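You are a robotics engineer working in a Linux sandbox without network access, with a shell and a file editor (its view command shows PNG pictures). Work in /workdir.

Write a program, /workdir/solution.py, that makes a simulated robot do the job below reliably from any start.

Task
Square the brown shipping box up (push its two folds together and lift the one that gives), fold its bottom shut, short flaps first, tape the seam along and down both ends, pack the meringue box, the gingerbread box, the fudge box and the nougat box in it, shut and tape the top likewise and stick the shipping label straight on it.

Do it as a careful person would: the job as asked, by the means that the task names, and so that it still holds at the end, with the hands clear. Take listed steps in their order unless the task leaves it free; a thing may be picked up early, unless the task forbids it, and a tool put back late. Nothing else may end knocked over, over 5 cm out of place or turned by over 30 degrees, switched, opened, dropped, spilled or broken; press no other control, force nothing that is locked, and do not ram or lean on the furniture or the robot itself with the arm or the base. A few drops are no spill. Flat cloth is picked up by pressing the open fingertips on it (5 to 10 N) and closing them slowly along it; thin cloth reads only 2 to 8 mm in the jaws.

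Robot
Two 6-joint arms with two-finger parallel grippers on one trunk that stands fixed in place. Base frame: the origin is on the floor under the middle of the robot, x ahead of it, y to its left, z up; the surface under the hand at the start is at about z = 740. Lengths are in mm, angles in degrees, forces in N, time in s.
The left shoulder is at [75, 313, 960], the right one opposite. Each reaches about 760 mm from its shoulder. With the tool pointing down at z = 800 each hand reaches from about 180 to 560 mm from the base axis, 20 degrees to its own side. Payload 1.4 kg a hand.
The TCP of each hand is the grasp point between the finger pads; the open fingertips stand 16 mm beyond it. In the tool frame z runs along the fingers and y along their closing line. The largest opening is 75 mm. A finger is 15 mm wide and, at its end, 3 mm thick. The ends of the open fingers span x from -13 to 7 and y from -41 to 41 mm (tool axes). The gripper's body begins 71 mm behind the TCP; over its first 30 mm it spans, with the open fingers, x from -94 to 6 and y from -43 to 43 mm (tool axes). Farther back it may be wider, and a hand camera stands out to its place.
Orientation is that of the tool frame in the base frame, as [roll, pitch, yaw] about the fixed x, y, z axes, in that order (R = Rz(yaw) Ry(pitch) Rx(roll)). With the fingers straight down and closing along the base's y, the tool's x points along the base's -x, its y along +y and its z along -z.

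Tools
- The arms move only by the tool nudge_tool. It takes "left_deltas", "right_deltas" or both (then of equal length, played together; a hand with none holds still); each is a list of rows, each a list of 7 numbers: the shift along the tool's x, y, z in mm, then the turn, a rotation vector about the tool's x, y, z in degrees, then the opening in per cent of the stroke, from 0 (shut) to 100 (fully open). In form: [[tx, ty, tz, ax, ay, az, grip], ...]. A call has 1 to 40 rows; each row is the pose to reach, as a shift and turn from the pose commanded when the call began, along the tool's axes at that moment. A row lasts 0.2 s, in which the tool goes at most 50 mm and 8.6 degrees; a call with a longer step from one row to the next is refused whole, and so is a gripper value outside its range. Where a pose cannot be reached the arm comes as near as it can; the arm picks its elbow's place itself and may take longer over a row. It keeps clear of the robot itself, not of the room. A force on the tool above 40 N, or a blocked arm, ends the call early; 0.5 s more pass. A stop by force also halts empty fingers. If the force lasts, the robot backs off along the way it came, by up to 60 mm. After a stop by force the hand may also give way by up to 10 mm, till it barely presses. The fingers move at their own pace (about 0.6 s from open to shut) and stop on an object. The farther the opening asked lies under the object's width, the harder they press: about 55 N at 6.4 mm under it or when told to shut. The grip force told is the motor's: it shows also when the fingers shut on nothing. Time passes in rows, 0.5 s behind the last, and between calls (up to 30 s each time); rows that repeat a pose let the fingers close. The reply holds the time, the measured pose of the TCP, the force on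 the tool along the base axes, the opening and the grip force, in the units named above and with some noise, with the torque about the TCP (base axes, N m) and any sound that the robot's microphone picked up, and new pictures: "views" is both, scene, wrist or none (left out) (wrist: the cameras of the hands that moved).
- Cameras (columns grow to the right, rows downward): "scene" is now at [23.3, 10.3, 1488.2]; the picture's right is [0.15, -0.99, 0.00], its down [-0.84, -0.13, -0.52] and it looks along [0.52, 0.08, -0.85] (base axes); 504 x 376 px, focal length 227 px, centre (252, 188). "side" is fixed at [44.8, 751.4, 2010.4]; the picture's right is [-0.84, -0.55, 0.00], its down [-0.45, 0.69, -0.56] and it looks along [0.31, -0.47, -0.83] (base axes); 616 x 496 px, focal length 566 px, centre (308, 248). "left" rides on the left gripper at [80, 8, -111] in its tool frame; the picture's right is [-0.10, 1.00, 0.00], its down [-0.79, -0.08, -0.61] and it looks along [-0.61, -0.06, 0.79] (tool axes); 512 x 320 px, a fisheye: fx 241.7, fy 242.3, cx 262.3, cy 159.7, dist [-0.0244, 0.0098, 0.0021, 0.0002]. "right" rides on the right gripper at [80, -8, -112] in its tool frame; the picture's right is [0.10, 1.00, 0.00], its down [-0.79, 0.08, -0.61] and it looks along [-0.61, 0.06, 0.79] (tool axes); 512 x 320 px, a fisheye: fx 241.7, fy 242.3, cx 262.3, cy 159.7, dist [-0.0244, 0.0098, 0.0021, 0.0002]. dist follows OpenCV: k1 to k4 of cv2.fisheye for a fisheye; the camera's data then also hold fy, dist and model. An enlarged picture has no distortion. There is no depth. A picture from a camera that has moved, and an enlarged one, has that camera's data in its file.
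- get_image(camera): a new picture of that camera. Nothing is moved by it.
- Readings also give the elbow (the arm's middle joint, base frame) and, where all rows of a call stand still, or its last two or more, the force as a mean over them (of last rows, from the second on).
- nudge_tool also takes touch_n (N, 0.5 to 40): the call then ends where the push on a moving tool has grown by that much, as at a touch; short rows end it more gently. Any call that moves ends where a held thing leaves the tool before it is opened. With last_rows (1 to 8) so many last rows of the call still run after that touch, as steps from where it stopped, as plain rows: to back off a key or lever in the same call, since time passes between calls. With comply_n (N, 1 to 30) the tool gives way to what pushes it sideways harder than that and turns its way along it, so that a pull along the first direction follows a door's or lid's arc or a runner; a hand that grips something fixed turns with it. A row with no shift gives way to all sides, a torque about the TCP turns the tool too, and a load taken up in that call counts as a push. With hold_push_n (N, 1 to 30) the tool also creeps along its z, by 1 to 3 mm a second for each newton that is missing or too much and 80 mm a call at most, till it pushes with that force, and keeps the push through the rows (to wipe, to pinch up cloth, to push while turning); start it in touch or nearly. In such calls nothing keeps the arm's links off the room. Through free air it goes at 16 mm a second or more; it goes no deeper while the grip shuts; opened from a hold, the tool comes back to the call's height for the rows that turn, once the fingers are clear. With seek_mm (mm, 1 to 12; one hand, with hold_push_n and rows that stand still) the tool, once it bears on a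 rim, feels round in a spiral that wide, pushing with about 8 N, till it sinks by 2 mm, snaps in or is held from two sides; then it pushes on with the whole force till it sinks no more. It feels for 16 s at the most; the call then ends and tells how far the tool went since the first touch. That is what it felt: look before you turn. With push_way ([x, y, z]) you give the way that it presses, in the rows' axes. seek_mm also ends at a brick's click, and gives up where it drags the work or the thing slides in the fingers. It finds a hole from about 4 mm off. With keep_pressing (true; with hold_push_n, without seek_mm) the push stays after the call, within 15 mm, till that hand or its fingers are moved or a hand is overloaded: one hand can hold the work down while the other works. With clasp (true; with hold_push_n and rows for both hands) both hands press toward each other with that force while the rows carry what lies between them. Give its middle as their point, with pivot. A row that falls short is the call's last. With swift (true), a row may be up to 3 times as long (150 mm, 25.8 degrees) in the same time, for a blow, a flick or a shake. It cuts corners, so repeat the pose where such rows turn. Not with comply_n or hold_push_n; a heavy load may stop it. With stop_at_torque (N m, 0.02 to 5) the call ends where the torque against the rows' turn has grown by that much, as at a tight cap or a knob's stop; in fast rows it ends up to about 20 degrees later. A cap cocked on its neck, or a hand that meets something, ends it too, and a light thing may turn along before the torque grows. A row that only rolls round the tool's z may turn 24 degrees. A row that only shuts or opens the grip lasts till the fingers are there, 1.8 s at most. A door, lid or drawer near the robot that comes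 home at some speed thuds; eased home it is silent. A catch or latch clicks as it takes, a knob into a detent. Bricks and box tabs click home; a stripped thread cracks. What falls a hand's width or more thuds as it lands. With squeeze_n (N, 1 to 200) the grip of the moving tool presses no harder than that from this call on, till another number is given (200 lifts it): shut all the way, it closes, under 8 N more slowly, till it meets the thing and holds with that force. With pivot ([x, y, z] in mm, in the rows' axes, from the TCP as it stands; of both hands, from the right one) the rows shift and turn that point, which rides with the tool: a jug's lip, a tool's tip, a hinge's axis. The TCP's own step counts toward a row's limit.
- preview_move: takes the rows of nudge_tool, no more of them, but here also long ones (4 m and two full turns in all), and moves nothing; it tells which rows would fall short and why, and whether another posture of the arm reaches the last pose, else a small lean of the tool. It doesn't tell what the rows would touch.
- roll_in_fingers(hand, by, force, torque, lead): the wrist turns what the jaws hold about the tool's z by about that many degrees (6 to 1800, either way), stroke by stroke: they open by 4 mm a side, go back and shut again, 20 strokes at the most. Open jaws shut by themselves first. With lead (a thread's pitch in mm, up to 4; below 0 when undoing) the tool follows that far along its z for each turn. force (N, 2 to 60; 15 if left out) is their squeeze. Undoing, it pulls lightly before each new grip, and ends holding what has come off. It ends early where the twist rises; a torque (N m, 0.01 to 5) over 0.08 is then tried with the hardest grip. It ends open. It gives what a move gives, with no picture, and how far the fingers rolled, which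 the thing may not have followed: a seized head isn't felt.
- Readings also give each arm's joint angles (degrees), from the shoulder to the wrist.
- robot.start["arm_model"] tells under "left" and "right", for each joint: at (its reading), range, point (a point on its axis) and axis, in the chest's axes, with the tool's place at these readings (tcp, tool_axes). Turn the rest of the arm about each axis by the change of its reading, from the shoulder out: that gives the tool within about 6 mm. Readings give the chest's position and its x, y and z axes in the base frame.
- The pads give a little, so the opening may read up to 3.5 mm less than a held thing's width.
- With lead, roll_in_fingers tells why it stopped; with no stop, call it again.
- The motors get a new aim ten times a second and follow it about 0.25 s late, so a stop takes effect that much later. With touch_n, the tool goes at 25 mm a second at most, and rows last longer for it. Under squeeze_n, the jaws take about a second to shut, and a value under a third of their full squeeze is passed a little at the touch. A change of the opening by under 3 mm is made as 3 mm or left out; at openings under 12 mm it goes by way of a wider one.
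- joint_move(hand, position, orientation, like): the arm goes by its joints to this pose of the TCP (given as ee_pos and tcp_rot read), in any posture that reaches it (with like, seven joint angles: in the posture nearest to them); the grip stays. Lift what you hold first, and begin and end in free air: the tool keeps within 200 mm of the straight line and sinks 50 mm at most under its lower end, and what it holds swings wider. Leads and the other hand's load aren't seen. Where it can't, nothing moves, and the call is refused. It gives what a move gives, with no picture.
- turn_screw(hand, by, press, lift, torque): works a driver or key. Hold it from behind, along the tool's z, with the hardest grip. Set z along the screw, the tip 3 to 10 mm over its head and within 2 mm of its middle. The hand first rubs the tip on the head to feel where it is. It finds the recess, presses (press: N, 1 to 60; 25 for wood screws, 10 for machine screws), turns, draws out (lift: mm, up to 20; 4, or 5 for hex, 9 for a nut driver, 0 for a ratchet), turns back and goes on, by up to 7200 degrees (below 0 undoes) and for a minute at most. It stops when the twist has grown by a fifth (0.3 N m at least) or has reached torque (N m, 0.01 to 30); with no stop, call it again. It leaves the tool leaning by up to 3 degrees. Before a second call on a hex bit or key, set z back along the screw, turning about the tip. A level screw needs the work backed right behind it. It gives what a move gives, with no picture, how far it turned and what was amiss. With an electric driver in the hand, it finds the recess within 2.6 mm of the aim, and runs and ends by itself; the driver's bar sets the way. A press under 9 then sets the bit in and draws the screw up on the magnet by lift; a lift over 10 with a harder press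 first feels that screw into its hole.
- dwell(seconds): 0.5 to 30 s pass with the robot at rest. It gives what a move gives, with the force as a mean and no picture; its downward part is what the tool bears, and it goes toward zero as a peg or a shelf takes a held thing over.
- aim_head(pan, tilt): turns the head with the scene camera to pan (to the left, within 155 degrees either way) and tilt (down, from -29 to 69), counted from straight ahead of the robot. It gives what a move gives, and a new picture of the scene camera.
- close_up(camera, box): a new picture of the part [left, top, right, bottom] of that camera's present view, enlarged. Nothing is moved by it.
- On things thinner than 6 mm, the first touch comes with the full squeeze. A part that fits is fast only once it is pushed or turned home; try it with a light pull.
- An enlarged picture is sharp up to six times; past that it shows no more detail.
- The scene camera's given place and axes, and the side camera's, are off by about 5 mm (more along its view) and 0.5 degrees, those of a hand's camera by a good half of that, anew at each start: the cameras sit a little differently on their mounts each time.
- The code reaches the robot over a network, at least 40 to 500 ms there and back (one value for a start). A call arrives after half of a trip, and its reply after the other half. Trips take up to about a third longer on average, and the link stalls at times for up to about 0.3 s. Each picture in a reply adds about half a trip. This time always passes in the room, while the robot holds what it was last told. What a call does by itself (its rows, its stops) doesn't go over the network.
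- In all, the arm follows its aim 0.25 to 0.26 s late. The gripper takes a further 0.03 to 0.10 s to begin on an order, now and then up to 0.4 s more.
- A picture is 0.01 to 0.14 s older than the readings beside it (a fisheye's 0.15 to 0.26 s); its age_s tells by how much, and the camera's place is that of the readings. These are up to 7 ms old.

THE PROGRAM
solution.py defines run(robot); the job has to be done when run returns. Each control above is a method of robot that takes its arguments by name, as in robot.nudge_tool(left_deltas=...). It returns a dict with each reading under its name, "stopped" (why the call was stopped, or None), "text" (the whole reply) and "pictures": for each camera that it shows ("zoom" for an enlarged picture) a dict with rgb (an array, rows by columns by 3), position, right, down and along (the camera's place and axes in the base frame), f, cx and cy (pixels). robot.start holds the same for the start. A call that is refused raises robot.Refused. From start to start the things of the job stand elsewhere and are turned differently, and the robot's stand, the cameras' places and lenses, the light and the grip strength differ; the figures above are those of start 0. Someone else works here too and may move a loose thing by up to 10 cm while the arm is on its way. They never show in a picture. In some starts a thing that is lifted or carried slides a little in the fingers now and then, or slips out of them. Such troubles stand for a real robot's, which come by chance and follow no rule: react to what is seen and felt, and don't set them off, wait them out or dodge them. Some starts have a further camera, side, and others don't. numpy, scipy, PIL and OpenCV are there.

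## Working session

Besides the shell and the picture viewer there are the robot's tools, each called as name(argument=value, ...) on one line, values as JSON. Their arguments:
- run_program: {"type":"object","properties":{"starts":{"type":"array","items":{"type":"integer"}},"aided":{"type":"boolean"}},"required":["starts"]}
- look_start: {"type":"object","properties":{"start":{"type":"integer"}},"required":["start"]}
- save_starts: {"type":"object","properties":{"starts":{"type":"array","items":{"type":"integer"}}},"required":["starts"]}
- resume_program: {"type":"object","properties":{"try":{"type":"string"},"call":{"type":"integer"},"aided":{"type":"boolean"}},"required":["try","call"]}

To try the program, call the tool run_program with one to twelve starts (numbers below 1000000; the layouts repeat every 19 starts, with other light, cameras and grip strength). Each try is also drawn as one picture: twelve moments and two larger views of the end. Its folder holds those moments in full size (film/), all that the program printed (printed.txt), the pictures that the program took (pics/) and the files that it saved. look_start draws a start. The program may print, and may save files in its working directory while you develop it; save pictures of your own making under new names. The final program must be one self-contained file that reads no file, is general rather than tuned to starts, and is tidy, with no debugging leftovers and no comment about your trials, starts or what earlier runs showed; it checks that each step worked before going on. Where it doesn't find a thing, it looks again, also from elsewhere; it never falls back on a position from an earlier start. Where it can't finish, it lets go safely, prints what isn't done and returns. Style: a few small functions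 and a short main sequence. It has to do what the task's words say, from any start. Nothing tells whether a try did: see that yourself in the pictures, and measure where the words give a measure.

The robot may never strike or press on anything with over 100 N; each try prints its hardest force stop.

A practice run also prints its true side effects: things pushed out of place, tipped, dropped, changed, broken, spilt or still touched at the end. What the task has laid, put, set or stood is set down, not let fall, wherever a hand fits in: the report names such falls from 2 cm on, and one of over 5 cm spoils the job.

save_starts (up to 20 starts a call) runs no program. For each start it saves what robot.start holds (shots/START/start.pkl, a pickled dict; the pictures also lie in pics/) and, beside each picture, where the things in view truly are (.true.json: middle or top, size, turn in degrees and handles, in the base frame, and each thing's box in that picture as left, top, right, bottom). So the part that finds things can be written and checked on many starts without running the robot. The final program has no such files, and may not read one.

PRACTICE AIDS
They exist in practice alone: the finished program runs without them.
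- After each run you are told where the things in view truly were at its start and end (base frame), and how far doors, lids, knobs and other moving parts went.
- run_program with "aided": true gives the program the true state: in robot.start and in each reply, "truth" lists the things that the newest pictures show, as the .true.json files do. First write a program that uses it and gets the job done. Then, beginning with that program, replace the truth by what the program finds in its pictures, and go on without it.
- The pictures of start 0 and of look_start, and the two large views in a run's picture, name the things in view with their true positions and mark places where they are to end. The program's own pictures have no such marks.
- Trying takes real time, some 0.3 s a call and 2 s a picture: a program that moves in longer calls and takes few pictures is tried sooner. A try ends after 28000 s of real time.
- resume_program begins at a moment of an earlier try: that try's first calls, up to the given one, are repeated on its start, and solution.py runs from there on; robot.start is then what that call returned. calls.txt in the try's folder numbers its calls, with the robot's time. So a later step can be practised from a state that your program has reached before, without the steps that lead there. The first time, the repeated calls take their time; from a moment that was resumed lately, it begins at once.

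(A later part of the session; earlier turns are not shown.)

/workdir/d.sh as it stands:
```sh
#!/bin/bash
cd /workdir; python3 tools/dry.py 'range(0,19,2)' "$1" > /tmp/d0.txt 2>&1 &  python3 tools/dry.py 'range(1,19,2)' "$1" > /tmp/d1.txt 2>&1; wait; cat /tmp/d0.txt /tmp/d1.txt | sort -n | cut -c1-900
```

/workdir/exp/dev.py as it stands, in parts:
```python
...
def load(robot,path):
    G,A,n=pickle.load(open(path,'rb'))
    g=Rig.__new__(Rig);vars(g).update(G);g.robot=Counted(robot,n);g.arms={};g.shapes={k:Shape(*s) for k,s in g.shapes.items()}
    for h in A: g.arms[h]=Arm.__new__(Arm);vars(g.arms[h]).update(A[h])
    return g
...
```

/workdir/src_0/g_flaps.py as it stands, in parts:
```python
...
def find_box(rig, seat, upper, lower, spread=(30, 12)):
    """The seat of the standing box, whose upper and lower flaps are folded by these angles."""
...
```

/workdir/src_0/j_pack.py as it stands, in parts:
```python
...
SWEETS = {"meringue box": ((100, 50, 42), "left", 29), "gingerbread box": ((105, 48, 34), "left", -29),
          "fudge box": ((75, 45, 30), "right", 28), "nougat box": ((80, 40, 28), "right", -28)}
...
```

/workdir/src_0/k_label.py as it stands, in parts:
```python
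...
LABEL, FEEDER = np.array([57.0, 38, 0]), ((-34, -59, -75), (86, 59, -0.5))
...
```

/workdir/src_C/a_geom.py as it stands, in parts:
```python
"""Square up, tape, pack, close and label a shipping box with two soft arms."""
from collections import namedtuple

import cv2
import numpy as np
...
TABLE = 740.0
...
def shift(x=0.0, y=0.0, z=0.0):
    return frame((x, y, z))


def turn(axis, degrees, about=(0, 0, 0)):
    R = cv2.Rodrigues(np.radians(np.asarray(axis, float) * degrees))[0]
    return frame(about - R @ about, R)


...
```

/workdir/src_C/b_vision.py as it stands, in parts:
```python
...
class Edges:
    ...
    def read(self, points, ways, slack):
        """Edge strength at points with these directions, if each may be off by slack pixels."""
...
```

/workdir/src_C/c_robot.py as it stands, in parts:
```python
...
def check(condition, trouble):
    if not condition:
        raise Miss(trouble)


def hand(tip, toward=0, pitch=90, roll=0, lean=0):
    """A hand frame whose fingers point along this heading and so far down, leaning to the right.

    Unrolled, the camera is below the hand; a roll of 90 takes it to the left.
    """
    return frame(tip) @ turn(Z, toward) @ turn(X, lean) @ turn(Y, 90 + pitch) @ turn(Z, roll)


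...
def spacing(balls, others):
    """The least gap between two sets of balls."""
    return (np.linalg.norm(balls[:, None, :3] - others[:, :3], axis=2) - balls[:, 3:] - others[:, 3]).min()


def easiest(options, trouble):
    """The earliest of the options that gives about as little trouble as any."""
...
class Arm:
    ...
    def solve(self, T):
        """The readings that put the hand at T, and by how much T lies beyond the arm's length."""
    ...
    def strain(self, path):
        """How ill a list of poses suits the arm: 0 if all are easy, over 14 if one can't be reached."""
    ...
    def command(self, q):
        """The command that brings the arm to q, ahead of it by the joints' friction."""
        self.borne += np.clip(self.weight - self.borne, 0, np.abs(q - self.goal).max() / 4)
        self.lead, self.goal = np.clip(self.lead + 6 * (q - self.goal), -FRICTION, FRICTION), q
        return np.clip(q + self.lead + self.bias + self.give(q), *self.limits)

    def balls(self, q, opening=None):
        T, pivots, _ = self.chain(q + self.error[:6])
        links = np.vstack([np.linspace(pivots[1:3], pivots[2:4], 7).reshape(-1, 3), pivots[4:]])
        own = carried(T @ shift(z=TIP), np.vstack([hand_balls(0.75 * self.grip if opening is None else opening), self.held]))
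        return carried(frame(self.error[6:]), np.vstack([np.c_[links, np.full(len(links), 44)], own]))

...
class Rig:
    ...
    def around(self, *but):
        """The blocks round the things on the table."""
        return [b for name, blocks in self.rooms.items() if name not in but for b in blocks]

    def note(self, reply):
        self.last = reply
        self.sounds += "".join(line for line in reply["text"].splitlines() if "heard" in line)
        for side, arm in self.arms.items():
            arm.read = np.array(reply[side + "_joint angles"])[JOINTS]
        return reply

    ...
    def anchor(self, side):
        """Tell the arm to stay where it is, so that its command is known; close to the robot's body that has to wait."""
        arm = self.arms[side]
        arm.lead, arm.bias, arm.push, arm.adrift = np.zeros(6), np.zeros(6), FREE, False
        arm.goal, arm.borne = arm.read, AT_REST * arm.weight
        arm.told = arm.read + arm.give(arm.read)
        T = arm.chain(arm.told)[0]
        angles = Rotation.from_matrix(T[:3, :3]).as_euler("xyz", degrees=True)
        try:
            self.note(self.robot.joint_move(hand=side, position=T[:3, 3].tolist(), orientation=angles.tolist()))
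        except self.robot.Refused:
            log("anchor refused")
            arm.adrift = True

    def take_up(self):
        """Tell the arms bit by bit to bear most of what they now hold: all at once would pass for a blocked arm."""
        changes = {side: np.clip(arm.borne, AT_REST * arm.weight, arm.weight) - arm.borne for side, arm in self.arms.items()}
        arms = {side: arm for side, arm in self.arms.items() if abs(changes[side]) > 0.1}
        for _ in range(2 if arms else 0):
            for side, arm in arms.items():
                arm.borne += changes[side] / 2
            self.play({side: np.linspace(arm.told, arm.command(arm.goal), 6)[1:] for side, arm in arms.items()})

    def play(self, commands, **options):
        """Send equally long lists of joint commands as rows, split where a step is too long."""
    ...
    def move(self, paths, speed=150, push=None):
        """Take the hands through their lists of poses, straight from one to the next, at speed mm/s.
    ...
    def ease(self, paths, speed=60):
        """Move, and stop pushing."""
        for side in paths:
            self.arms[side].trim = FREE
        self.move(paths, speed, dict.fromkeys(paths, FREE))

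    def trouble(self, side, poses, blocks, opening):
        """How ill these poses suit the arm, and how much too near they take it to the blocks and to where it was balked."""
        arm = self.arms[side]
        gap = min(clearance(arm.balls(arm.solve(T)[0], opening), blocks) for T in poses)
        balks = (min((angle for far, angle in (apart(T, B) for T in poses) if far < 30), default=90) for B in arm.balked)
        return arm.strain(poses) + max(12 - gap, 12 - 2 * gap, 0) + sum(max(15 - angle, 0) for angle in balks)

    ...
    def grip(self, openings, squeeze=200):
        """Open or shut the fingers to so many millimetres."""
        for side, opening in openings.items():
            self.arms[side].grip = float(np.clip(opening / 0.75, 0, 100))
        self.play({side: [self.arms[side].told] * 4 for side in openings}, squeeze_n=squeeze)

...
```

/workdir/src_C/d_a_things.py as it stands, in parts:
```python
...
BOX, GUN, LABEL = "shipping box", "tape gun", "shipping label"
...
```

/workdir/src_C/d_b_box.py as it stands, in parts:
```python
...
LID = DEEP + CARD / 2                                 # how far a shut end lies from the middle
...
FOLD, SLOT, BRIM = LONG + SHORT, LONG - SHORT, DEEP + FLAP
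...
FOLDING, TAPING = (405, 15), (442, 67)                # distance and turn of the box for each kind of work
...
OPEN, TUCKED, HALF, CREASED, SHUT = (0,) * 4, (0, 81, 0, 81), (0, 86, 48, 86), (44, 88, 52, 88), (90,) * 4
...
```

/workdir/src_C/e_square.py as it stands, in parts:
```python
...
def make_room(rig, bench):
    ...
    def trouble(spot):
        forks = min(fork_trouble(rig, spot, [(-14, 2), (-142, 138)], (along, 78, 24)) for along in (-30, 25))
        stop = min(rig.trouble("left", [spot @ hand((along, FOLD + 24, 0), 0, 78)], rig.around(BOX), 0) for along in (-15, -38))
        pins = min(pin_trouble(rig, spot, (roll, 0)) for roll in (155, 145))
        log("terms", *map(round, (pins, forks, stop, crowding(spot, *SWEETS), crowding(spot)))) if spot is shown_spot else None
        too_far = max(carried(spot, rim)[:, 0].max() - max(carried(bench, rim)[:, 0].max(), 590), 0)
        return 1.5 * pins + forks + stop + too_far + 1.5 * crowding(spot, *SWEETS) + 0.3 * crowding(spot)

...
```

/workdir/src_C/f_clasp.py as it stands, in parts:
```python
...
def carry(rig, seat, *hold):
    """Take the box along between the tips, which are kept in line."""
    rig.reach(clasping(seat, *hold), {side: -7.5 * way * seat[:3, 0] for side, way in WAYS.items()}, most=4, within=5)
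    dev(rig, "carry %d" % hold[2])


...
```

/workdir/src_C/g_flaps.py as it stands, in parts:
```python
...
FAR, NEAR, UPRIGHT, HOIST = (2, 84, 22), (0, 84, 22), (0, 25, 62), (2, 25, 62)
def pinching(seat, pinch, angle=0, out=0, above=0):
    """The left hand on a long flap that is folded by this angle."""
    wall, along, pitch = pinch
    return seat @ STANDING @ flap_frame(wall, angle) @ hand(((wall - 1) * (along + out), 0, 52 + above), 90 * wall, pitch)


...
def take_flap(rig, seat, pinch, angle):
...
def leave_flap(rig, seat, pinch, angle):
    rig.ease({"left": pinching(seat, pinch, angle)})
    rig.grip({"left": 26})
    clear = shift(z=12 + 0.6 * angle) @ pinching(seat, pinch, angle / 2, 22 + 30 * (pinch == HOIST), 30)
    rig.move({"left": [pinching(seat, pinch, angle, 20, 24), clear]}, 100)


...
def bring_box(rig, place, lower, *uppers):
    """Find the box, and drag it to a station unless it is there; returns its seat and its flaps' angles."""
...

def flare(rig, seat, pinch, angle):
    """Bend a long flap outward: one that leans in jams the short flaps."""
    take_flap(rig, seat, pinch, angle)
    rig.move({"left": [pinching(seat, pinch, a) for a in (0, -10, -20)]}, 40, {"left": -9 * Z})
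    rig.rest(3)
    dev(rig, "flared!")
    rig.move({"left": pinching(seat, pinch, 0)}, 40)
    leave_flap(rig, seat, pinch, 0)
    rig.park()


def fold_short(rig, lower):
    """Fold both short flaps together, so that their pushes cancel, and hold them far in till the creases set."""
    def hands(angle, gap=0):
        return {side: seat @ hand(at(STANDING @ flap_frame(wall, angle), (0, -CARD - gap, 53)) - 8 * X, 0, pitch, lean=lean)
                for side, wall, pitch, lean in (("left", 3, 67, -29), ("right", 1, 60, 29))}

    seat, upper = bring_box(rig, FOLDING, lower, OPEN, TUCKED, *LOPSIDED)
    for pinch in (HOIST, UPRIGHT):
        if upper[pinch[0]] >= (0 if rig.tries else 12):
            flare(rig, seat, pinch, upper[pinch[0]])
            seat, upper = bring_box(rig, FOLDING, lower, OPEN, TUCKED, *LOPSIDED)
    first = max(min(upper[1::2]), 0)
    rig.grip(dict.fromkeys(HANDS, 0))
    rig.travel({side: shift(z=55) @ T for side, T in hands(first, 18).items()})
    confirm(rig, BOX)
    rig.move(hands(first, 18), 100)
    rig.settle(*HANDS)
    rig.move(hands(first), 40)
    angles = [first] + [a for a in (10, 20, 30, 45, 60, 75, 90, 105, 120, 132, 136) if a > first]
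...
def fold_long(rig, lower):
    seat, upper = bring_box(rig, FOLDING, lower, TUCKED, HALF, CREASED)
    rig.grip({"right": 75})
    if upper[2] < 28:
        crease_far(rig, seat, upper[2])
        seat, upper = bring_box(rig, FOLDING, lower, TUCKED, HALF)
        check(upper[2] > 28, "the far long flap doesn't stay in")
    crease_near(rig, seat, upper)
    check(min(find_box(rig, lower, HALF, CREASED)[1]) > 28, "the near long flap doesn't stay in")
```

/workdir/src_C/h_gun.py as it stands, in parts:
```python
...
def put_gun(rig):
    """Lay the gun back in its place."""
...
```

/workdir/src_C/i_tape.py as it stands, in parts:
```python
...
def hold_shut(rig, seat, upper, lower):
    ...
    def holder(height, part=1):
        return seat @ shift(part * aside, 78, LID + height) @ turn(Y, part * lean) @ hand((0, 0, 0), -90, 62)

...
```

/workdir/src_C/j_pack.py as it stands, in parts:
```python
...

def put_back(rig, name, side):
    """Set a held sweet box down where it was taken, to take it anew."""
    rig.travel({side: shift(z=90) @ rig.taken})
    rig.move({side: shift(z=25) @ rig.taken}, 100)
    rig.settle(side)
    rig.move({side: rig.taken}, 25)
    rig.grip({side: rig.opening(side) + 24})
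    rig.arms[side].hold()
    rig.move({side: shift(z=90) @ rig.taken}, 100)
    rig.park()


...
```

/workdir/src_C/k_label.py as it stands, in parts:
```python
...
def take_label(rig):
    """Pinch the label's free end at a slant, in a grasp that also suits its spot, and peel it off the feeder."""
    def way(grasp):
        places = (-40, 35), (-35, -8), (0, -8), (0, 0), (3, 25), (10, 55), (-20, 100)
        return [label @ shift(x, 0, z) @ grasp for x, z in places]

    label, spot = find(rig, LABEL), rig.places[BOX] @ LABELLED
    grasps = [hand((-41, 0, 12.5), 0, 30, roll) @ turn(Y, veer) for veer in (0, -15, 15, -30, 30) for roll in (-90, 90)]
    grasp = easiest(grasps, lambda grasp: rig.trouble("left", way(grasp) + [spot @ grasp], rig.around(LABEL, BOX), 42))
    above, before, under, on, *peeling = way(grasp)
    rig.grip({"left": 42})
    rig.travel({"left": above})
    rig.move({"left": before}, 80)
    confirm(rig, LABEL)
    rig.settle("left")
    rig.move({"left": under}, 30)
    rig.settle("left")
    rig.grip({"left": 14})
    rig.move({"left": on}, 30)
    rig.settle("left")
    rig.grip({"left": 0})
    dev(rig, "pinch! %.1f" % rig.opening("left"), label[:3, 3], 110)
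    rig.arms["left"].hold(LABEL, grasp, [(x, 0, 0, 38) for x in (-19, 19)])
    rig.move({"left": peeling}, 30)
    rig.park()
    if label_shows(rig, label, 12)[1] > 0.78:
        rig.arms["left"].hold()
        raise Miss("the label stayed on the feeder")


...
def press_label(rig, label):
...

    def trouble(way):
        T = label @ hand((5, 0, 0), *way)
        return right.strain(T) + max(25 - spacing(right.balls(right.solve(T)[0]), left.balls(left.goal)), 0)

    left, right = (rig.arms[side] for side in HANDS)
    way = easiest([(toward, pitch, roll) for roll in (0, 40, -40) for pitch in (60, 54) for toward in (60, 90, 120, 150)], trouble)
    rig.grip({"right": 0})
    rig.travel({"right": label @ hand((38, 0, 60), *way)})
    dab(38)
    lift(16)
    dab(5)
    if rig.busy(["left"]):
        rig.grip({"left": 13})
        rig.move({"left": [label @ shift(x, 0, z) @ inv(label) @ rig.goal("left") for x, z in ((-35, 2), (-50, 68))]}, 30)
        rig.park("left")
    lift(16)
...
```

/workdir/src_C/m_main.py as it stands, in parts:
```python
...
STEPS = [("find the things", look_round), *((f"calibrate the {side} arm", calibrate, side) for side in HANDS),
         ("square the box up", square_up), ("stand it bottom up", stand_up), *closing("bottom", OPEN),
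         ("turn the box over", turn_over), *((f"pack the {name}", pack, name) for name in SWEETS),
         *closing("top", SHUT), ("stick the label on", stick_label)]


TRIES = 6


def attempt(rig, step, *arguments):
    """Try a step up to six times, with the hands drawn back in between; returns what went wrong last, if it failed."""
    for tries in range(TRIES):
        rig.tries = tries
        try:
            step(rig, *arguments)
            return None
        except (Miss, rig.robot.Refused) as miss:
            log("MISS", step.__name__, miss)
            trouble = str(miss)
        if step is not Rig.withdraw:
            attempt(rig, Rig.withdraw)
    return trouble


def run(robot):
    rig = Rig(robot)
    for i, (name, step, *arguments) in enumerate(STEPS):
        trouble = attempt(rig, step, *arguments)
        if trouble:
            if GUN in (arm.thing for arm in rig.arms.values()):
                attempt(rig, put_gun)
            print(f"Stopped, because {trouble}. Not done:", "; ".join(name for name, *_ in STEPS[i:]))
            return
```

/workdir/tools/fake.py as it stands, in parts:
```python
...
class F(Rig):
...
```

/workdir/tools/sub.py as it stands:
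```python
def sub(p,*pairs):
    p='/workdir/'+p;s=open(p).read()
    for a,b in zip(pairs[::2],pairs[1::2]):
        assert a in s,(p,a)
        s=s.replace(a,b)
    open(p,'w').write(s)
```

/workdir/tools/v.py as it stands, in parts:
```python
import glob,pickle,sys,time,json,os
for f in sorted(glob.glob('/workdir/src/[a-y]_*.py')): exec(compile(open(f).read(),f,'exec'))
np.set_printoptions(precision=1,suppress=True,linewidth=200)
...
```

```bash
cd /workdir && cat > /tmp/e1.py <<'EOF'
exec(open('/workdir/tools/sub.py').read())
sub('src/g_flaps.py','''def flare(rig, seat, pinch, angle):
    """Bend a long flap outward: one that leans in jams the short flaps."""
    take_flap(rig, seat, pinch, angle)
    rig.move({"left": [pinching(seat, pinch, a) for a in (0, -10, -20)]}, 40, {"left": -9 * Z})
''','''def flare(rig, seat, wall, angle):
    """Bend a long flap outward: one that leans in jams the short flaps."""
    pinch = easiest([(wall, 25, pitch) for pitch in (62, 52, 42, 32)], lambda pinch: rig.arms["left"].strain(
        [pinching(seat, pinch, angle, 15, 55), pinching(seat, pinch, -26)]))
    check(rig.arms["left"].strain(pinching(seat, pinch, -26)) < 14, "a long flap leans in")
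    take_flap(rig, seat, pinch, angle)
    rig.move({"left": [pinching(seat, pinch, a) for a in (0, -13, -26)]}, 40, {"left": -9 * Z})
''')
sub('src/g_flaps.py','''    for pinch in (HOIST, UPRIGHT):
        if upper[pinch[0]] >= (0 if rig.tries else 12):
            flare(rig, seat, pinch, upper[pinch[0]])
''','''    for wall in (2, 0):
        if upper[wall] >= 12 - 2 * rig.tries:
            flare(rig, seat, wall, upper[wall])
''')
sub('src/c_robot.py','''        for _ in range(2 if arms else 0):
            for side, arm in arms.items():
                arm.borne += changes[side] / 2
            self.play({side: np.linspace(arm.told, arm.command(arm.goal), 6)[1:] for side, arm in arms.items()})
''','''        with suppress(Miss):
            for _ in range(2 if arms else 0):
                for side, arm in arms.items():
                    arm.borne += changes[side] / 2
                self.play({side: np.linspace(arm.told, arm.command(arm.goal), 6)[1:] for side, arm in arms.items()})
''')
sub('src/a_geom.py','from collections import namedtuple\n','from collections import namedtuple\nfrom contextlib import suppress\n')
sub('src/c_robot.py','''            self.note(self.robot.joint_move(hand=side, position=T[:3, 3].tolist(), orientation=angles.tolist()))
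''','''            if self.note(self.robot.joint_move(hand=side, position=T[:3, 3].tolist(), orientation=angles.tolist()))["stopped"]:
                arm.goal, arm.told, arm.borne = arm.read, arm.read, 0
''')
sub('src/g_flaps.py','''    rig.ease({"left": pinching(seat, pinch, angle)})
    rig.grip({"left": 26})
    clear = shift(z=12 + 0.6 * angle) @ pinching(seat, pinch, angle / 2, 22 + 30 * (pinch == HOIST), 30)
    rig.move({"left": [pinching(seat, pinch, angle, 20, 24), clear]}, 100)
''','''    def way(out):
        clear = pinching(seat, pinch, angle / 2, out + 2 + 30 * (pinch == HOIST), 50 - out)
        return [pinching(seat, pinch, angle, out, 44 - out), shift(z=12 + 0.6 * angle) @ clear]

    rig.ease({"left": pinching(seat, pinch, angle)})
    rig.grip({"left": 26})
    rig.move({"left": way(easiest((20, 10, 2), lambda out: rig.arms["left"].strain(way(out))))}, 100)
''')
sub('src/g_flaps.py','''    seat, upper = bring_box(rig, FOLDING, lower, TUCKED, HALF, CREASED)
    rig.grip({"right": 75})
''','''    if rig.tries and min(find_box(rig, lower, TUCKED, HALF, CREASED)[1]) > 35:
        return
    seat, upper = bring_box(rig, FOLDING, lower, TUCKED, HALF, CREASED)
    rig.grip({"right": 75})
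''')
sub('src/k_label.py','''    grasp = easiest(grasps, lambda grasp: rig.trouble("left", way(grasp) + [spot @ grasp], rig.around(LABEL, BOX), 42))
''','''    grasp = easiest(grasps, lambda grasp: max(rig.trouble("left", way(grasp), rig.around(LABEL), 42),
                                              rig.trouble("left", [spot @ grasp], rig.around(LABEL, BOX), 42)))
''')
sub('src/k_label.py','''        T = label @ hand((5, 0, 0), *way)
        return right.strain(T) + max(25 - spacing(right.balls(right.solve(T)[0]), left.balls(left.goal)), 0)
''','''        poses = [label @ hand((x, 0, z), *way) for x, z in ((5, 0), (38, 45), (38, 0), (-38, 0), (-38, 40))]
        return right.strain(poses) + max(25 - spacing(right.balls(right.solve(poses[0])[0]), left.balls(left.goal)), 0)
''')
sub('src/k_label.py','hand((38, 0, 60), *way)','hand((38, 0, 45), *way)')
EOF
python3 /tmp/e1.py; cat /tmp/g2.py; cat tools/fake.py | head -40; grep -h "shut!" -A4 runs/116_start*/log.txt | grep -v "^search\|^flaps" | cut -c1-200 | head -50
```

```text
exec(open('/workdir/tools/fake.py').read())
import pickle,glob,time
class Stop(Exception): pass
def log(*a): print(a[2:],end=' ')
class F2(F):
    def grip(s,*a): raise Stop
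for d in sorted(glob.glob('/workdir/runs/11[13]_*'),key=lambda d:int(d.split('start')[1])%19):
    G,A,n=pickle.load(open(d+'/ck/01.pkl','rb'));g=F2(G['camera'],[None])
    for k in SHAPES:
        T=G['places'][k]
        if k==LABEL and T[0,0]<0: T=T@turn(Z,180)
        g.remember(k,T,SHAPES[k])
    g.remember(BOX,station(g,*FOLDING,LID),standing(OPEN,SHUT),[box_room()])
    print('\n',int(d.split('start')[1])%19,end=' ');t=time.process_time()
    for name in SWEETS:
        try: take_sweet(g,name,HANDS[int(g.places[name][1,3]<0)])
        except Stop: del g.rooms[name]
    print('%.1fs'%(time.process_time()-t),end='')
exec(open('/workdir/tools/lay.py').read())
def log(*a): print('   ',*a)
class F(Rig):
    def __init__(s,cam,pics):
        s.robot=type('R',(),{'start':START});Rig.__init__(s,s.robot);s.camera=cam;s.pics=list(pics)
        for a in s.arms.values(): a.read=PARKED.copy()
    def look(s,*a): return s.pics.pop(0) if len(s.pics)>1 else s.pics[0]
#469 shut! -5.2 | bbf=90 bw=92 fbf=90 lbf=90 lw=88 rbf=90 | in [437.0, 9.0, 916.0] -24.0 | tips [358.4  31.9 918.3] [ 639.3  -78.9 1130.1] | F [-1 -2 23] [-13  -2  -8]
[-148.  -68.   97.] [-145.8    1.2  -71.4] trim [0. 0. 0.] 0 0 L [84.2 13.7 -1.9] [ 1.  1. 21.] [ 3.  2. -6.]
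[-126.  -68.   97.    2.    0.] [-122.3   -1.6  -72.2] trim [0.  2.1 5. ] 0 0 L [84.7 13.5 -2.5] [ 1.  0. 20.] [-8. -4. -7.]
--
#1083 shut! -7.5 | bbf=90 btf=90 bw=92 fbf=90 ftf=90 rbf=90 rtf=90 rw=88 | in [442.0, 6.0, 748.0] 156.0 | tips [357.5  39.9 837.5] [ 642.3  -72.3 1050.6] | F [-2  0 23] [-13  -2  -5]
[-148.  -68.   97.] [-144.5    0.8  -71.3] trim [0. 0. 0.] 0 0 L [85.   6.6 -5.2] [ 3. -1. 25.] [ 4.  3. -7.]
[-126.  -68.   97.    2.    0.] [-126.1   -1.6  -69.9] trim [0.  2.  3.6] 1 0 L [85.   6.6 -5.2] [ 4. -1. 25.] [ -9.  -4. -10.]
--
#389 shut! -2.9 | bbf=90 bw=92 fbf=90 lbf=90 lw=88 rbf=90 | in [427.0, -9.0, 916.0] -24.0 | tips [361.7  26.2 920.6] [ 641.9  -84.3 1122.9] | F [-1 -1 23] [-6  0 -5]
[-148.  -68.   97.] [-147.     0.6  -70.9] trim [0. 0. 0.] 0 0 L [85.4  3.6 -0.3] [ 0.  1. 18.] [ 5.  3. -7.]
[-126.  -68.   97.    2.    0.] [-122.1   -1.8  -71.5] trim [0.  2.2 4.2] 0 0 L [85.4  3.5 -0.3] [-1.  1. 19.] [-11.  -5.  -6.]
--
#1225 shut! -7.2 | bbf=90 btf=90 bw=92 fbf=90 ftf=90 rbf=90 rtf=90 rw=88 | in [427.0, -25.0, 748.0] 155.0 | tips [356.3  18.6 837.8] [ 640.7  -97.9 1050.2] | F [-3  2 25] [-10   0  -5]
[-148.  -68.   97.] [-144.5    0.9  -70. ] trim [0. 0. 0.] 0 0 L [83.5  1.3 -5. ] [ 6. -1. 25.] [ 9.  6. -3.]
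[-126.  -68.   97.    2.    0.] [-124.1   -0.9  -72.5] trim [0.  2.9 5.3] 0 0 L [83.5  1.3 -5. ] [ 5.  0. 26.] [-6. -3. -9.]
--
#421 shut! -8.2 | bbf=90 bw=92 fbf=90 lbf=90 lw=88 rbf=90 | in [439.0, -38.0, 916.0] -26.0 | tips [359.2  -9.  915.3] [ 635.3 -131.3 1121.1] | F [ 0  1 24] [-9 -1 -8]
[-148.  -68.   97.] [-145.5   -0.7  -68.9] trim [0. 0. 0.] 0 0 L [83.6  6.4 -6.6] [ 6. -1. 23.] [ 7.  3. -6.]
[-126.  -68.   97.    2.    0.] [-120.3   -2.1  -72.9] trim [0.  2.5 5.4] 0 0 L [83.7  6.8 -6.6] [ 5. -1. 23.] [-8. -3. -8.]
--
#413 shut! -4.9 | bbf=90 bw=91 fbf=89 ftf=-5 lbf=90 lw=89 rbf=90 | in [448.0, 39.0, 915.0] -27.0 | tips [361.5  57.5 918.6] [ 639.2  -60.8 1138.9] | F [-2 -1 24] [-9 -1 -6]
MISS tape a finger has missed its flap
== None withdraw call 415 t=881 00:45 cpu 71
--
#443 shut! -5.2 | bbf=90 btf=3 bw=91 fbf=90 lbf=90 lw=89 rbf=90 | in [443.0, 28.0, 916.0] -25.0 | tips [366.2  63.2 918.3] [ 644.2  -57.1 1138.4] | F [-1  1 24] [ 0  0 -2]
settle right 2 9 [ 0.1 -0.7 -0.2  0.4 -0.4  0.2] [ 0.4 -0.4 -0.6  0.9  0.5 -0.9]
settle right 3 11 [ 0.  -0.6 -0.4 -0.3 -0.2  0.1] [ 0.3 -1.  -1.   0.6 -1.1  0.3]
--
#1057 shut! -5.0 | bbf=90 btf=90 bw=91 fbf=90 ftf=86 rbf=90 rtf=90 rw=89 | in [444.0, 41.0, 748.0] 156.0 | tips [350.8  56.6 840. ] [ 646.2  -30.3 1058.5] | F [-3 -2 24] [-11  -2  -5]
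MISS tape a finger has missed its flap
== None withdraw call 1059 t=2096 01:11 cpu 131
--
#1081 shut! -5.5 | bbf=90 btf=90 bw=91 fbf=90 ftf=90 rbf=90 rtf=90 rw=89 | in [445.0, 41.0, 748.0] 156.0 | tips [362.3  77.5 839.5] [ 646.4  -35.4 1063. ] | F [-1  2 24] [-12  -3  -5]
[-148.  -68.   97.] [-145.3    0.5  -71.5] trim [0. 0. 0.] 0 0 L [85.  -1.3 -4.4] [ 7. -0. 24.] [ 1.  0. -8.]
[-126.  -68.   97.    2.    0.] [-126.3   -0.5  -72.7] trim [0.  1.7 3.9] 0 0 L [85.  -1.  -4.5] [ 6. -0. 23.] [-9. -6. -8.]
--
#396 shut! -6.0 | bbf=90 bw=90 fbf=90 lbf=90 lw=90 rbf=90 | in [436.0, -33.0, 916.0] -23.0 | tips [358.9  -6.7 917.5] [ 640.9 -119.7 1121.9] | F [ 0  0 23] [-13   0  -9]
[-148.  -68.   97.] [-147.9   -1.   -68.7] trim [0. 0. 0.] 0 0 L [87.3  5.2 -5. ] [ 2.  2. 23.] [-6. -2. -2.]
[-126.  -68.   97.    2.    0.] [-119.9   -2.4  -71.2] trim [0.  2.8 5.3] 0 0 L [87.3  5.1 -5.4] [ 3.  2. 23.] [-9. -5. -7.]
--
#1051 shut! -9.4 | bbf=90 btf=90 bw=91 fbf=90 ftf=90 ltf=90 rbf=90 rw=89 | in [431.0, -12.0, 748.0] 155.0 | tips [351.4  19.1 835.6] [ 636.2  -96.9 1045. ] | F [-1  1 25] [-11   0  -6]
[-148.  -68.   97.] [-147.8    0.5  -68.7] trim [0. 0. 0.] 0 0 L [89.   6.7 -8.3] [ 2. -1. 26.] [-2. -0.  1.]
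[-126.  -68.   97.    2.    0.] [-123.6   -0.4  -71.8] trim [0.  1.7 4.7] 1 0 L [89.   6.7 -8.3] [ 3. -0. 26.] [-8. -3. -9.]
--
#452 shut! -3.0 | bbf=90 bw=91 fbf=88 ftf=-2 lbf=90 lw=89 rbf=90 | in [438.0, -4.0, 916.0] -23.0 | tips [359.8  16.1 920.5] [ 641.   -82.7 1120.4] | F [-1 -2 22] [-10  -1  -8]
MISS tape a finger has missed its flap
== None withdraw call 454 t=982 00:46 cpu 78
--
#480 shut! -6.2 | bbf=90 bw=92 fbf=90 lbf=90 lw=88 rbf=90 | in [434.0, -8.0, 916.0] -22.0 | tips [362.8  25.9 917.3] [ 643.6  -74.2 1120. ] | F [ 0  0 24] [-10  -1  -7]
[-148.  -68.   97.] [-148.4   -0.5  -67.6] trim [0. 0. 0.] 0 0 L [80.8 -0.2 -1.9] [ 2.  2. 22.] [12.  7. -4.]
```

```bash
cd /workdir && cat > /tmp/e2.py <<'EOF'
exec(open('/workdir/tools/sub.py').read())
sub('src/i_tape.py','''        return seat @ shift(part * aside, 78, LID + height) @''','''        return seat @ shift(5 + part * (aside - 5), 78, LID + height) @''')
EOF
python3 /tmp/e2.py
cat > /tmp/g3.py <<'EOF'
exec(open('/workdir/tools/fake.py').read())
import pickle,glob,time
def log(*a): print(a[1:],end=' ')
for d in sorted(glob.glob('/workdir/runs/116_*')):
    try: G,A,n=pickle.load(open(d+'/ck/07.pkl','rb'))
    except Exception: continue
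    g=F(G['camera'],[None])
    for h in A: vars(g.arms[h]).update(A[h])
    print('\n',d[-3:],end=' ')
    for z in (BRIM,LID):
      for y in (-45,-5,35):
        seat=shift(442,y,TABLE+z)@turn(Z,67);pinch=NEAR;angle=44
        def way(out):
            clear = pinching(seat, pinch, angle / 2, out + 2 + 30 * (pinch == HOIST), 50 - out)
            return [pinching(seat, pinch, angle, out, 44 - out), shift(z=12 + 0.6 * angle) @ clear]
        g.arms['left'].margin=13
        print([round(g.arms['left'].strain(way(o))) for o in (20,10,2)],end='')
    print(' flare',end='')
    for z in (BRIM,LID):
      for x,y in ((420,-45),(405,0),(390,35)):
        seat=shift(x,y,TABLE+z)@turn(Z,15)
        print([min((round(g.arms['left'].strain([pinching(seat,(w,25,p),12,15,55),pinching(seat,(w,25,p),-26)])),p) for p in (62,52,42,32)) for w in (2,0)],end='')
EOF
python3 /tmp/g3.py 2>&1 | head -8; (time E=8 ./d.sh 'range(3,19)') 2>&1 | tail -30
```

```text
 191 [0, 0, 0][0, 0, 0][0, 0, 0][3, 0, 0][3, 0, 0][8, 4, 2] flare[(0, 32), (0, 32)][(0, 32), (0, 32)][(0, 32), (0, 32)][(0, 32), (0, 32)][(0, 32), (0, 32)][(0, 32), (0, 32)]
 193 [0, 0, 0][0, 0, 0][0, 0, 0][13, 0, 0][12, 0, 0][18, 4, 2] flare[(0, 32), (0, 32)][(0, 32), (0, 32)][(0, 32), (0, 32)][(0, 32), (0, 32)][(0, 32), (0, 32)][(0, 32), (0, 32)]
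 196 [0, 0, 0][0, 0, 0][0, 0, 0][0, 0, 0][2, 0, 0][8, 6, 4] flare[(0, 32), (0, 32)][(0, 32), (0, 32)][(0, 32), (0, 32)][(0, 32), (0, 32)][(0, 32), (0, 32)][(0, 32), (0, 42)]
 197 [0, 0, 0][0, 0, 0][0, 0, 0][3, 0, 0][4, 0, 0][10, 5, 3] flare[(0, 32), (0, 32)][(0, 32), (0, 32)][(0, 32), (0, 32)][(0, 32), (0, 32)][(0, 32), (0, 32)][(0, 32), (0, 32)]
 198 [0, 0, 0][0, 0, 0][0, 0, 0][10, 0, 0][10, 0, 0][15, 4, 2] flare[(0, 32), (0, 32)][(0, 32), (0, 32)][(0, 32), (0, 32)][(0, 32), (0, 32)][(0, 32), (0, 32)][(0, 32), (0, 32)]
 199 [0, 0, 0][0, 0, 0][0, 0, 0][4, 0, 0][5, 0, 0][11, 5, 3] flare[(0, 32), (0, 32)][(0, 32), (0, 32)][(0, 32), (0, 32)][(0, 32), (0, 32)][(0, 32), (0, 32)][(0, 32), (0, 32)]
 200 [0, 0, 0][0, 0, 0][0, 0, 0][5, 0, 0][4, 0, 0][10, 3, 1] flare[(0, 32), (0, 32)][(0, 32), (0, 32)][(0, 32), (0, 32)][(0, 32), (0, 32)][(0, 32), (0, 32)][(0, 32), (0, 32)]
0 7tape r-easel -32 lift_gun:65; 8put_gu r-easel -34 put_gun:93; 16tape r-easel -32 lift_gun:65; 17put_gu r-easel -34 put_gun:93 ['0 2 0 0 0', '[470.  53.] 0.0 54 2', '0 2 0 0 0', '0 2 0 0 0']
1  ['0 6 0 0 0', '[455.  76.] 0.0 35 6', '0 6 0 0 0', '0 6 0 0 0']
2 3square r-tap 5 prise:123 ['3square  20', '0 20 0 0 0', '[455.  43.] 0.0 138 20', '0 20 0 0 0', '3square [25, 92, 16] 13']
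3  ['0 0 0 0 0', '[470.  -1.] 0.0 19 0', '0 0 0 0 0', '0 0 0 0 0']
4 9turn_o l-shi 1 unclasp:28 ['0 0 3 0 0', '[455. -50.] 0.0 114 3', '0 0 3 0 0', '0 0 3 0 0', '9turn_o [] 11']
5  ['3square  15', '3 3 2 0 0', '[440. -47.] -8.0 160 14', '3 3 2 0 0']
6 16tape r-limit 0 roll:75 ['3square  27', '2 0 6 7 7', '[440. -78.] -8.0 90 25', '2 0 6 7 7']
7  ['3square  10', '0 2 0 0 27', '[455.  80.] 0.0 70 10', '0 2 0 0 27']
8 7tape r-easel -19 lift_gun:65; 8put_gu r-easel -22 put_gun:93; 16tape r-easel -19 lift_gun:65; 17put_gu r-easel -22 put_gun:93 ['0 0 0 0 0', '[455. -97.] 0.0 52 0', '0 0 0 0 0', '0 0 0 0 0']
9  ['0 0 0 0 0', '[455.  77.] 0.0 77 0', '0 0 0 0 0', '0 0 0 0 0']
10  ['0 3 0 0 0', '[455.  42.] 0.0 190 3', '0 3 0 0 0', '0 3 0 0 0', '10pack [57, 20, 180, 24] 11', '13pack [78, -20, 0, 24] 16']
11  ['0 0 0 0 0', '[455.  62.] 0.0 39 0', '0 0 0 0 0', '0 0 0 0 0']
12  ['0 0 0 0 0', '[455. -40.] 0.0 34 0', '0 0 0 0 0', '0 0 0 0 0', '18stick_  9']
13  ['3square  19', '0 9 0 0 32', '[455.  -4.] 0.0 153 18', '0 9 0 0 32']
14  ['1 0 0 0 0', '[455.   3.] -8.0 20 1', '1 0 0 0 0', '1 0 0 0 0']
15 3square l-gin 6 erect:167; 11pack l-shi -4 take_sweet:37 ['3square  10', '0 0 9 0 0', '[455.  62.] 0.0 38 9', '0 0 9 0 0', '11pack [86, -20, 0, 24] 43']
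16 9turn_o l-shi 1 unclasp:28 ['0 0 0 0 0', '[455. -55.] 0.0 40 0', '0 0 0 0 0', '0 0 0 0 0', '9turn_o [] 11']
17 7tape r-easel -66 lift_gun:65; 8put_gu r-easel -69 put_gun:93; 16tape r-easel -66 lift_gun:65; 17put_gu r-easel -69 put_gun:93 ['0 2 0 2 6', '[470. -22.] 0.0 32 6', '0 2 0 2 6', '0 2 0 0 0']
18  ['0 3 0 0 0', '[455.  38.] 0.0 113 3', '0 3 0 0 0', '0 3 0 0 0']

real	1m48.279s
user	3m29.713s
sys	0m0.593s
```

```bash
cd /workdir && cat > /tmp/e3.py <<'EOF'
exec(open('/workdir/tools/sub.py').read())
sub('src/j_pack.py','''def put_back(rig, name, side):
''','''def put_back(rig, side):
''')
sub('src/j_pack.py','put_back(rig, name, side)','put_back(rig, side)')
sub('src/m_main.py','''TRIES = 6


def attempt(rig, step, *arguments):
    """Try a step up to six times, with the hands drawn back in between; returns what went wrong last, if it failed."""
''','''TRIES = 6


def attempt(rig, step, *arguments):
    """Try a step several times, with the hands drawn back in between; returns what went wrong last, if it failed."""
''')
sub('src/m_main.py','''        except (Miss, rig.robot.Refused) as miss:
            log("MISS", step.__name__, miss)
            trouble = str(miss)
''','''        except (Miss, rig.robot.Refused, ValueError, cv2.error) as miss:
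            log("MISS", step.__name__, miss)
            trouble = str(miss)
            print(f"At {rig.last['time']:.0f} s, {step.__name__}: {trouble}")
''')
sub('src/m_main.py','''def run(robot):
''','''def empty_hands(rig):
    """Put back what the hands still carry."""
    for side, arm in rig.arms.items():
        if arm.thing in SWEETS:
            put_back(rig, side)
        if arm.thing == GUN:
            put_gun(rig)


def run(robot):
''')
sub('src/m_main.py','''            if GUN in (arm.thing for arm in rig.arms.values()):
                attempt(rig, put_gun)
''','''            attempt(rig, empty_hands)
''')
sub('src/m_main.py','''name for name, *_ in STEPS[i:]))
            return''','''name for name, *_ in STEPS[i:]))
            return
    print("The box is packed, taped and labelled.")''')
sub('src/m_main.py','''stick_label)]


TRIES = 6
''','''stick_label)]
TRIES = 6
''')
EOF
python3 /tmp/e3.py
cat > tools/strip.py <<'EOF'
import ast,glob,re,sys
text=''.join(open(f).read().rstrip('\n')+'\n'+('\n' if i else '') if False else open(f).read().rstrip('\n')+'\n\n' for i,f in enumerate(sorted(glob.glob('/workdir/src/[a-y]_*.py'))))
DEV={'log','dev','unreach','note'}
def is_dev(s,top):
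    if isinstance(s,ast.Expr):
        v=s.value.body if isinstance(s.value,ast.IfExp) else s.value
        return isinstance(v,ast.Call) and isinstance(v.func,ast.Name) and v.func.id in DEV
    if isinstance(s,ast.FunctionDef): return s.name=='note' and not top
    if isinstance(s,ast.Assign): return getattr(s.targets[0],'id','')=='shown_spot'
    if isinstance(s,ast.If): return all(is_dev(b,False) for b in s.body) and not s.orelse
    return False
lines=text.split('\n');drop=set()
for n in ast.walk(ast.parse(text)):
    for f in('body','orelse'):
        b=getattr(n,f,None)
        if isinstance(b,list):
            for s in b:
                if is_dev(s,isinstance(n,(ast.Module,ast.ClassDef))):
                    drop|=set(range(s.lineno-1,s.end_lineno))
                    if isinstance(s,ast.FunctionDef) and not lines[s.end_lineno].strip(): drop.add(s.end_lineno)
out='\n'.join(l for i,l in enumerate(lines) if i not in drop)
out=re.sub(r'\n{4,}','\n\n\n',out).rstrip('\n')+'\n'
open(sys.argv[1],'w').write(out);compile(out,'s','exec')
EOF
python3 tools/strip.py /tmp/tidy.py; wc /tmp/tidy.py; python3 -m pyflakes /tmp/tidy.py 2>&1 | head; python3 -m pycodestyle --max-line-length=132 /tmp/tidy.py 2>&1 | head; awk 'length>128{print FNR": "length}' /tmp/tidy.py; grep -n "log(\|dev(\|unreach\|shown_spot\|truth" /tmp/tidy.py | grep -v np.log; cat src/a_geom.py src/b_vision.py
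```

```text
 2050 12978 97678 /tmp/tidy.py
python3.13: No module named pyflakes
python3.13: No module named pycodestyle
1115: 135
1175: 131
1193: 130
1959: 131
"""Square up, tape, pack, close and label a shipping box with two soft arms."""
from collections import namedtuple
from contextlib import suppress

import cv2
import numpy as np
from scipy.optimize import least_squares
from scipy.spatial.transform import Rotation

TABLE = 740.0
HANDS = ("left", "right")
X, Y, Z = np.eye(3)
CORNERS = np.array([(x, y, z) for x in (-1, 1) for y in (-1, 1) for z in (-1, 1)])


# ---------------------------------------------------------------- geometry

def unit(v):
    return np.asarray(v, float) / np.linalg.norm(v, axis=-1, keepdims=True)


def frame(origin=(0, 0, 0), axes=np.eye(3)):
    T = np.eye(4)
    T[:3, :3], T[:3, 3] = axes, origin
    return T


def shift(x=0.0, y=0.0, z=0.0):
    return frame((x, y, z))


def turn(axis, degrees, about=(0, 0, 0)):
    R = cv2.Rodrigues(np.radians(np.asarray(axis, float) * degrees))[0]
    return frame(about - R @ about, R)


def aim(origin, z, x):
    """The frame with this z axis and its x axis as near to x as can be."""
    z = unit(z)
    x = unit(x - z * (z @ x))
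    return frame(origin, np.c_[x, np.cross(z, x), z])


def at(T, points):
    return np.asarray(points, float) @ T[:3, :3].T + T[:3, 3]


def inv(T):
    return np.linalg.inv(T)


def rotvec(R):
    return Rotation.from_matrix(R[:3, :3]).as_rotvec(degrees=True)


def apart(A, B):
    """Distance and angle between two frames."""
    return np.linalg.norm(A[:3, 3] - B[:3, 3]), np.linalg.norm(rotvec(inv(A) @ B))


def between(A, B, t):
    T = A @ turn(rotvec(inv(A) @ B), t)
    T[:3, 3] = A[:3, 3] + (B[:3, 3] - A[:3, 3]) * t
    return T


def heading(v):
    return np.degrees(np.arctan2(v[1], v[0]))


def level(degrees):
    return turn(Z, degrees)[:3, 0]


def wrap(degrees, period=360):
    return (degrees + period / 2) % period - period / 2


def sin(degrees):
    return np.sin(np.radians(degrees))


def cos(degrees):
    return np.cos(np.radians(degrees))


def block(T, low, high):
    """A cuboid as (frame at its middle, half sizes), from its corners in the frame T."""
    low, high = np.array(low, float), np.array(high, float)
    return T @ frame((low + high) / 2), np.abs(high - low) / 2


def placed(T, blocks):
    return [(T @ B, half) for B, half in blocks]


# ---------------------------------------------------------------- pictures

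def project(picture, points):
    d = (points - picture["position"]) @ np.array([picture[k] for k in ("right", "down", "along")]).T
    return picture["f"] * d[..., :2] / d[..., 2:] + (picture["cx"], picture["cy"])


def moved(T, picture):
    """The picture with its camera's place and axes carried along by T."""
    axes = {k: T[:3, :3] @ picture[k] for k in ("right", "down", "along")}
    return {**picture, **axes, "position": at(T, picture["position"])}


def tints(picture, grid):
    """The logarithms of red/green, blue/green and brightness at a grid of points; NaN outside the picture."""
    light = np.log(picture["rgb"] + np.float32(8))
    tint = np.dstack([light[..., 0] - light[..., 1], light[..., 2] - light[..., 1], light.mean(2)])
    return cv2.remap(tint, project(picture, grid).astype(np.float32), None, cv2.INTER_LINEAR, borderValue=[np.nan] * 3)


def scale(picture, point):
    """Pixels to the millimetre at a point."""
    return picture["f"] / ((point - picture["position"]) @ picture["along"])


def hidden(picture, points, blocks):
    """Which points lie behind one of the blocks."""
    covered = np.zeros(len(points), bool)
    for T, half in blocks:
        start = at(inv(T), points)
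        way = unit(at(inv(T), picture["position"]) - start) + 1e-9
        ends = np.array([(-half - start) / way, (half - start) / way])
        covered |= ends.max(0).min(1) > np.maximum(ends.min(0).max(1), 0) + 0.3
    return covered


def block_edges(blocks, shortest=10):
    lines = []
    for T, half in blocks:
        for i in np.flatnonzero(2 * half > shortest):
            for signs in ((1, 1), (1, -1), (-1, 1), (-1, -1)):
                lines.append(at(T, [np.insert(signs, i, end) * half for end in (-1, 1)]))
    return lines


def outline(corners):
    return list(zip(corners, np.roll(corners, 1, 0)))


def dotted(lines, spacing=9):
    """Points along lines, and the lines' directions there."""
    points, ways = [], []
    for a, b in lines:
        n = max(1, int(np.linalg.norm(b - a) / spacing))
        points += [a + (b - a) * (i + 0.5) / n for i in range(n)]
        ways += [unit(b - a)] * n
    return np.array(points), np.array(ways)


class Edges:
    """How strongly a picture shows an edge, for each pixel and each of 12 directions."""

    def __init__(self, picture):
        self.picture, self.widened = picture, {}
        light = np.log(cv2.GaussianBlur(picture["rgb"].astype(np.float32), (0, 0), 0.8) + 12)
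        warmth = 2.5 * cv2.GaussianBlur(light[..., 0] - light[..., 2], (0, 0), 0.8)
        down, right = np.gradient(np.dstack([light.mean(2), warmth]), axis=(0, 1))
        self.maps = []
        for angle in np.arange(12) * 15:
            across, along = down * cos(angle) - right * sin(angle), down * sin(angle) + right * cos(angle)
            step = np.maximum(np.abs(across) - np.abs(along), 0).max(2) ** 2
            self.maps.append((step / (step + 0.04 ** 2)).astype(np.float32))

    def read(self, points, ways, slack):
        """Edge strength at points with these directions, if each may be off by slack pixels."""
        if slack not in self.widened:
            square = np.ones((2 * slack + 1,) * 2)
            self.widened[slack] = np.pad([cv2.GaussianBlur(cv2.dilate(m, square), (0, 0), 0.5 + slack / 2)
                                          for m in self.maps], ((0, 0), (1, 1), (1, 1)))
        maps, pixels = self.widened[slack], project(self.picture, points)
        d = project(self.picture, points + ways) - pixels
        direction = np.rint(np.arctan2(d[..., 1], d[..., 0]) * 12 / np.pi).astype(int) % 12
        u, v = (np.clip(pixels[..., i] + 1.5, 0, maps.shape[2 - i] - 1).astype(int) for i in (0, 1))
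        return maps[direction, v, u]


def shown(edges, lines, blocks, slack=2):
    """How well these lines show (0 to 1), as far as the blocks don't hide them."""
    points, ways = dotted(lines, 4)
    seen = ~hidden(edges.picture, points, blocks)
    return edges.read(points, ways, int(slack * scale(edges.picture, points[0])))[seen].sum() / (seen.sum() + 5)


def locate(edges, lines, guess, spread, blocks=(), others=()):
    """The pose near guess at which a model's lines lie best on a picture's edges, and how well (0 to 1).

    spread bounds the shifts along and turns about the model's axes; blocks are the model's own solids
    and others those of the room that may hide it.
    """
    points, ways = dotted(lines)
    seen = ~hidden(edges.picture, at(guess, points), placed(guess, blocks) + list(others))
    if seen.sum() < 10:
        return guess, 0.0
    points, ways = points[seen], ways[seen]
    lever = np.r_[1, 1, 1, np.full(3, np.radians(np.linalg.norm(points, axis=1).mean()))]
    random, best, reach = np.random.default_rng(0), np.zeros((1, 6)), np.array(spread, float)
    first = int(np.clip(8 * np.prod(1 + reach * lever / 5), 1500, 16000))
    for step, count in ((5, first), (3, min(first, 3000)), (1.5, 1500), (0.7, 800), (0.3, 600)):
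        tries = best[random.integers(len(best), size=count)] + random.uniform(-1, 1, (count, 6)) * reach
        R = guess[:3, :3] @ Rotation.from_rotvec(tries[:, 3:], degrees=True).as_matrix()
        some = slice(None, None, 1 + len(points) * count // 2000000)
        fit = edges.read(points[some] @ R.transpose(0, 2, 1) + at(guess, tries[:, None, :3]),
                         ways[some] @ R.transpose(0, 2, 1), int(step * scale(edges.picture, guess[:3, 3]))).mean(1)
        best, reach = tries[np.argsort(-fit)[:count // 100]], np.minimum(reach, 1.5 * step / lever)
    found = best.mean(0)
    return guess @ frame(found[:3]) @ turn(found[3:], 1), fit.max()
```

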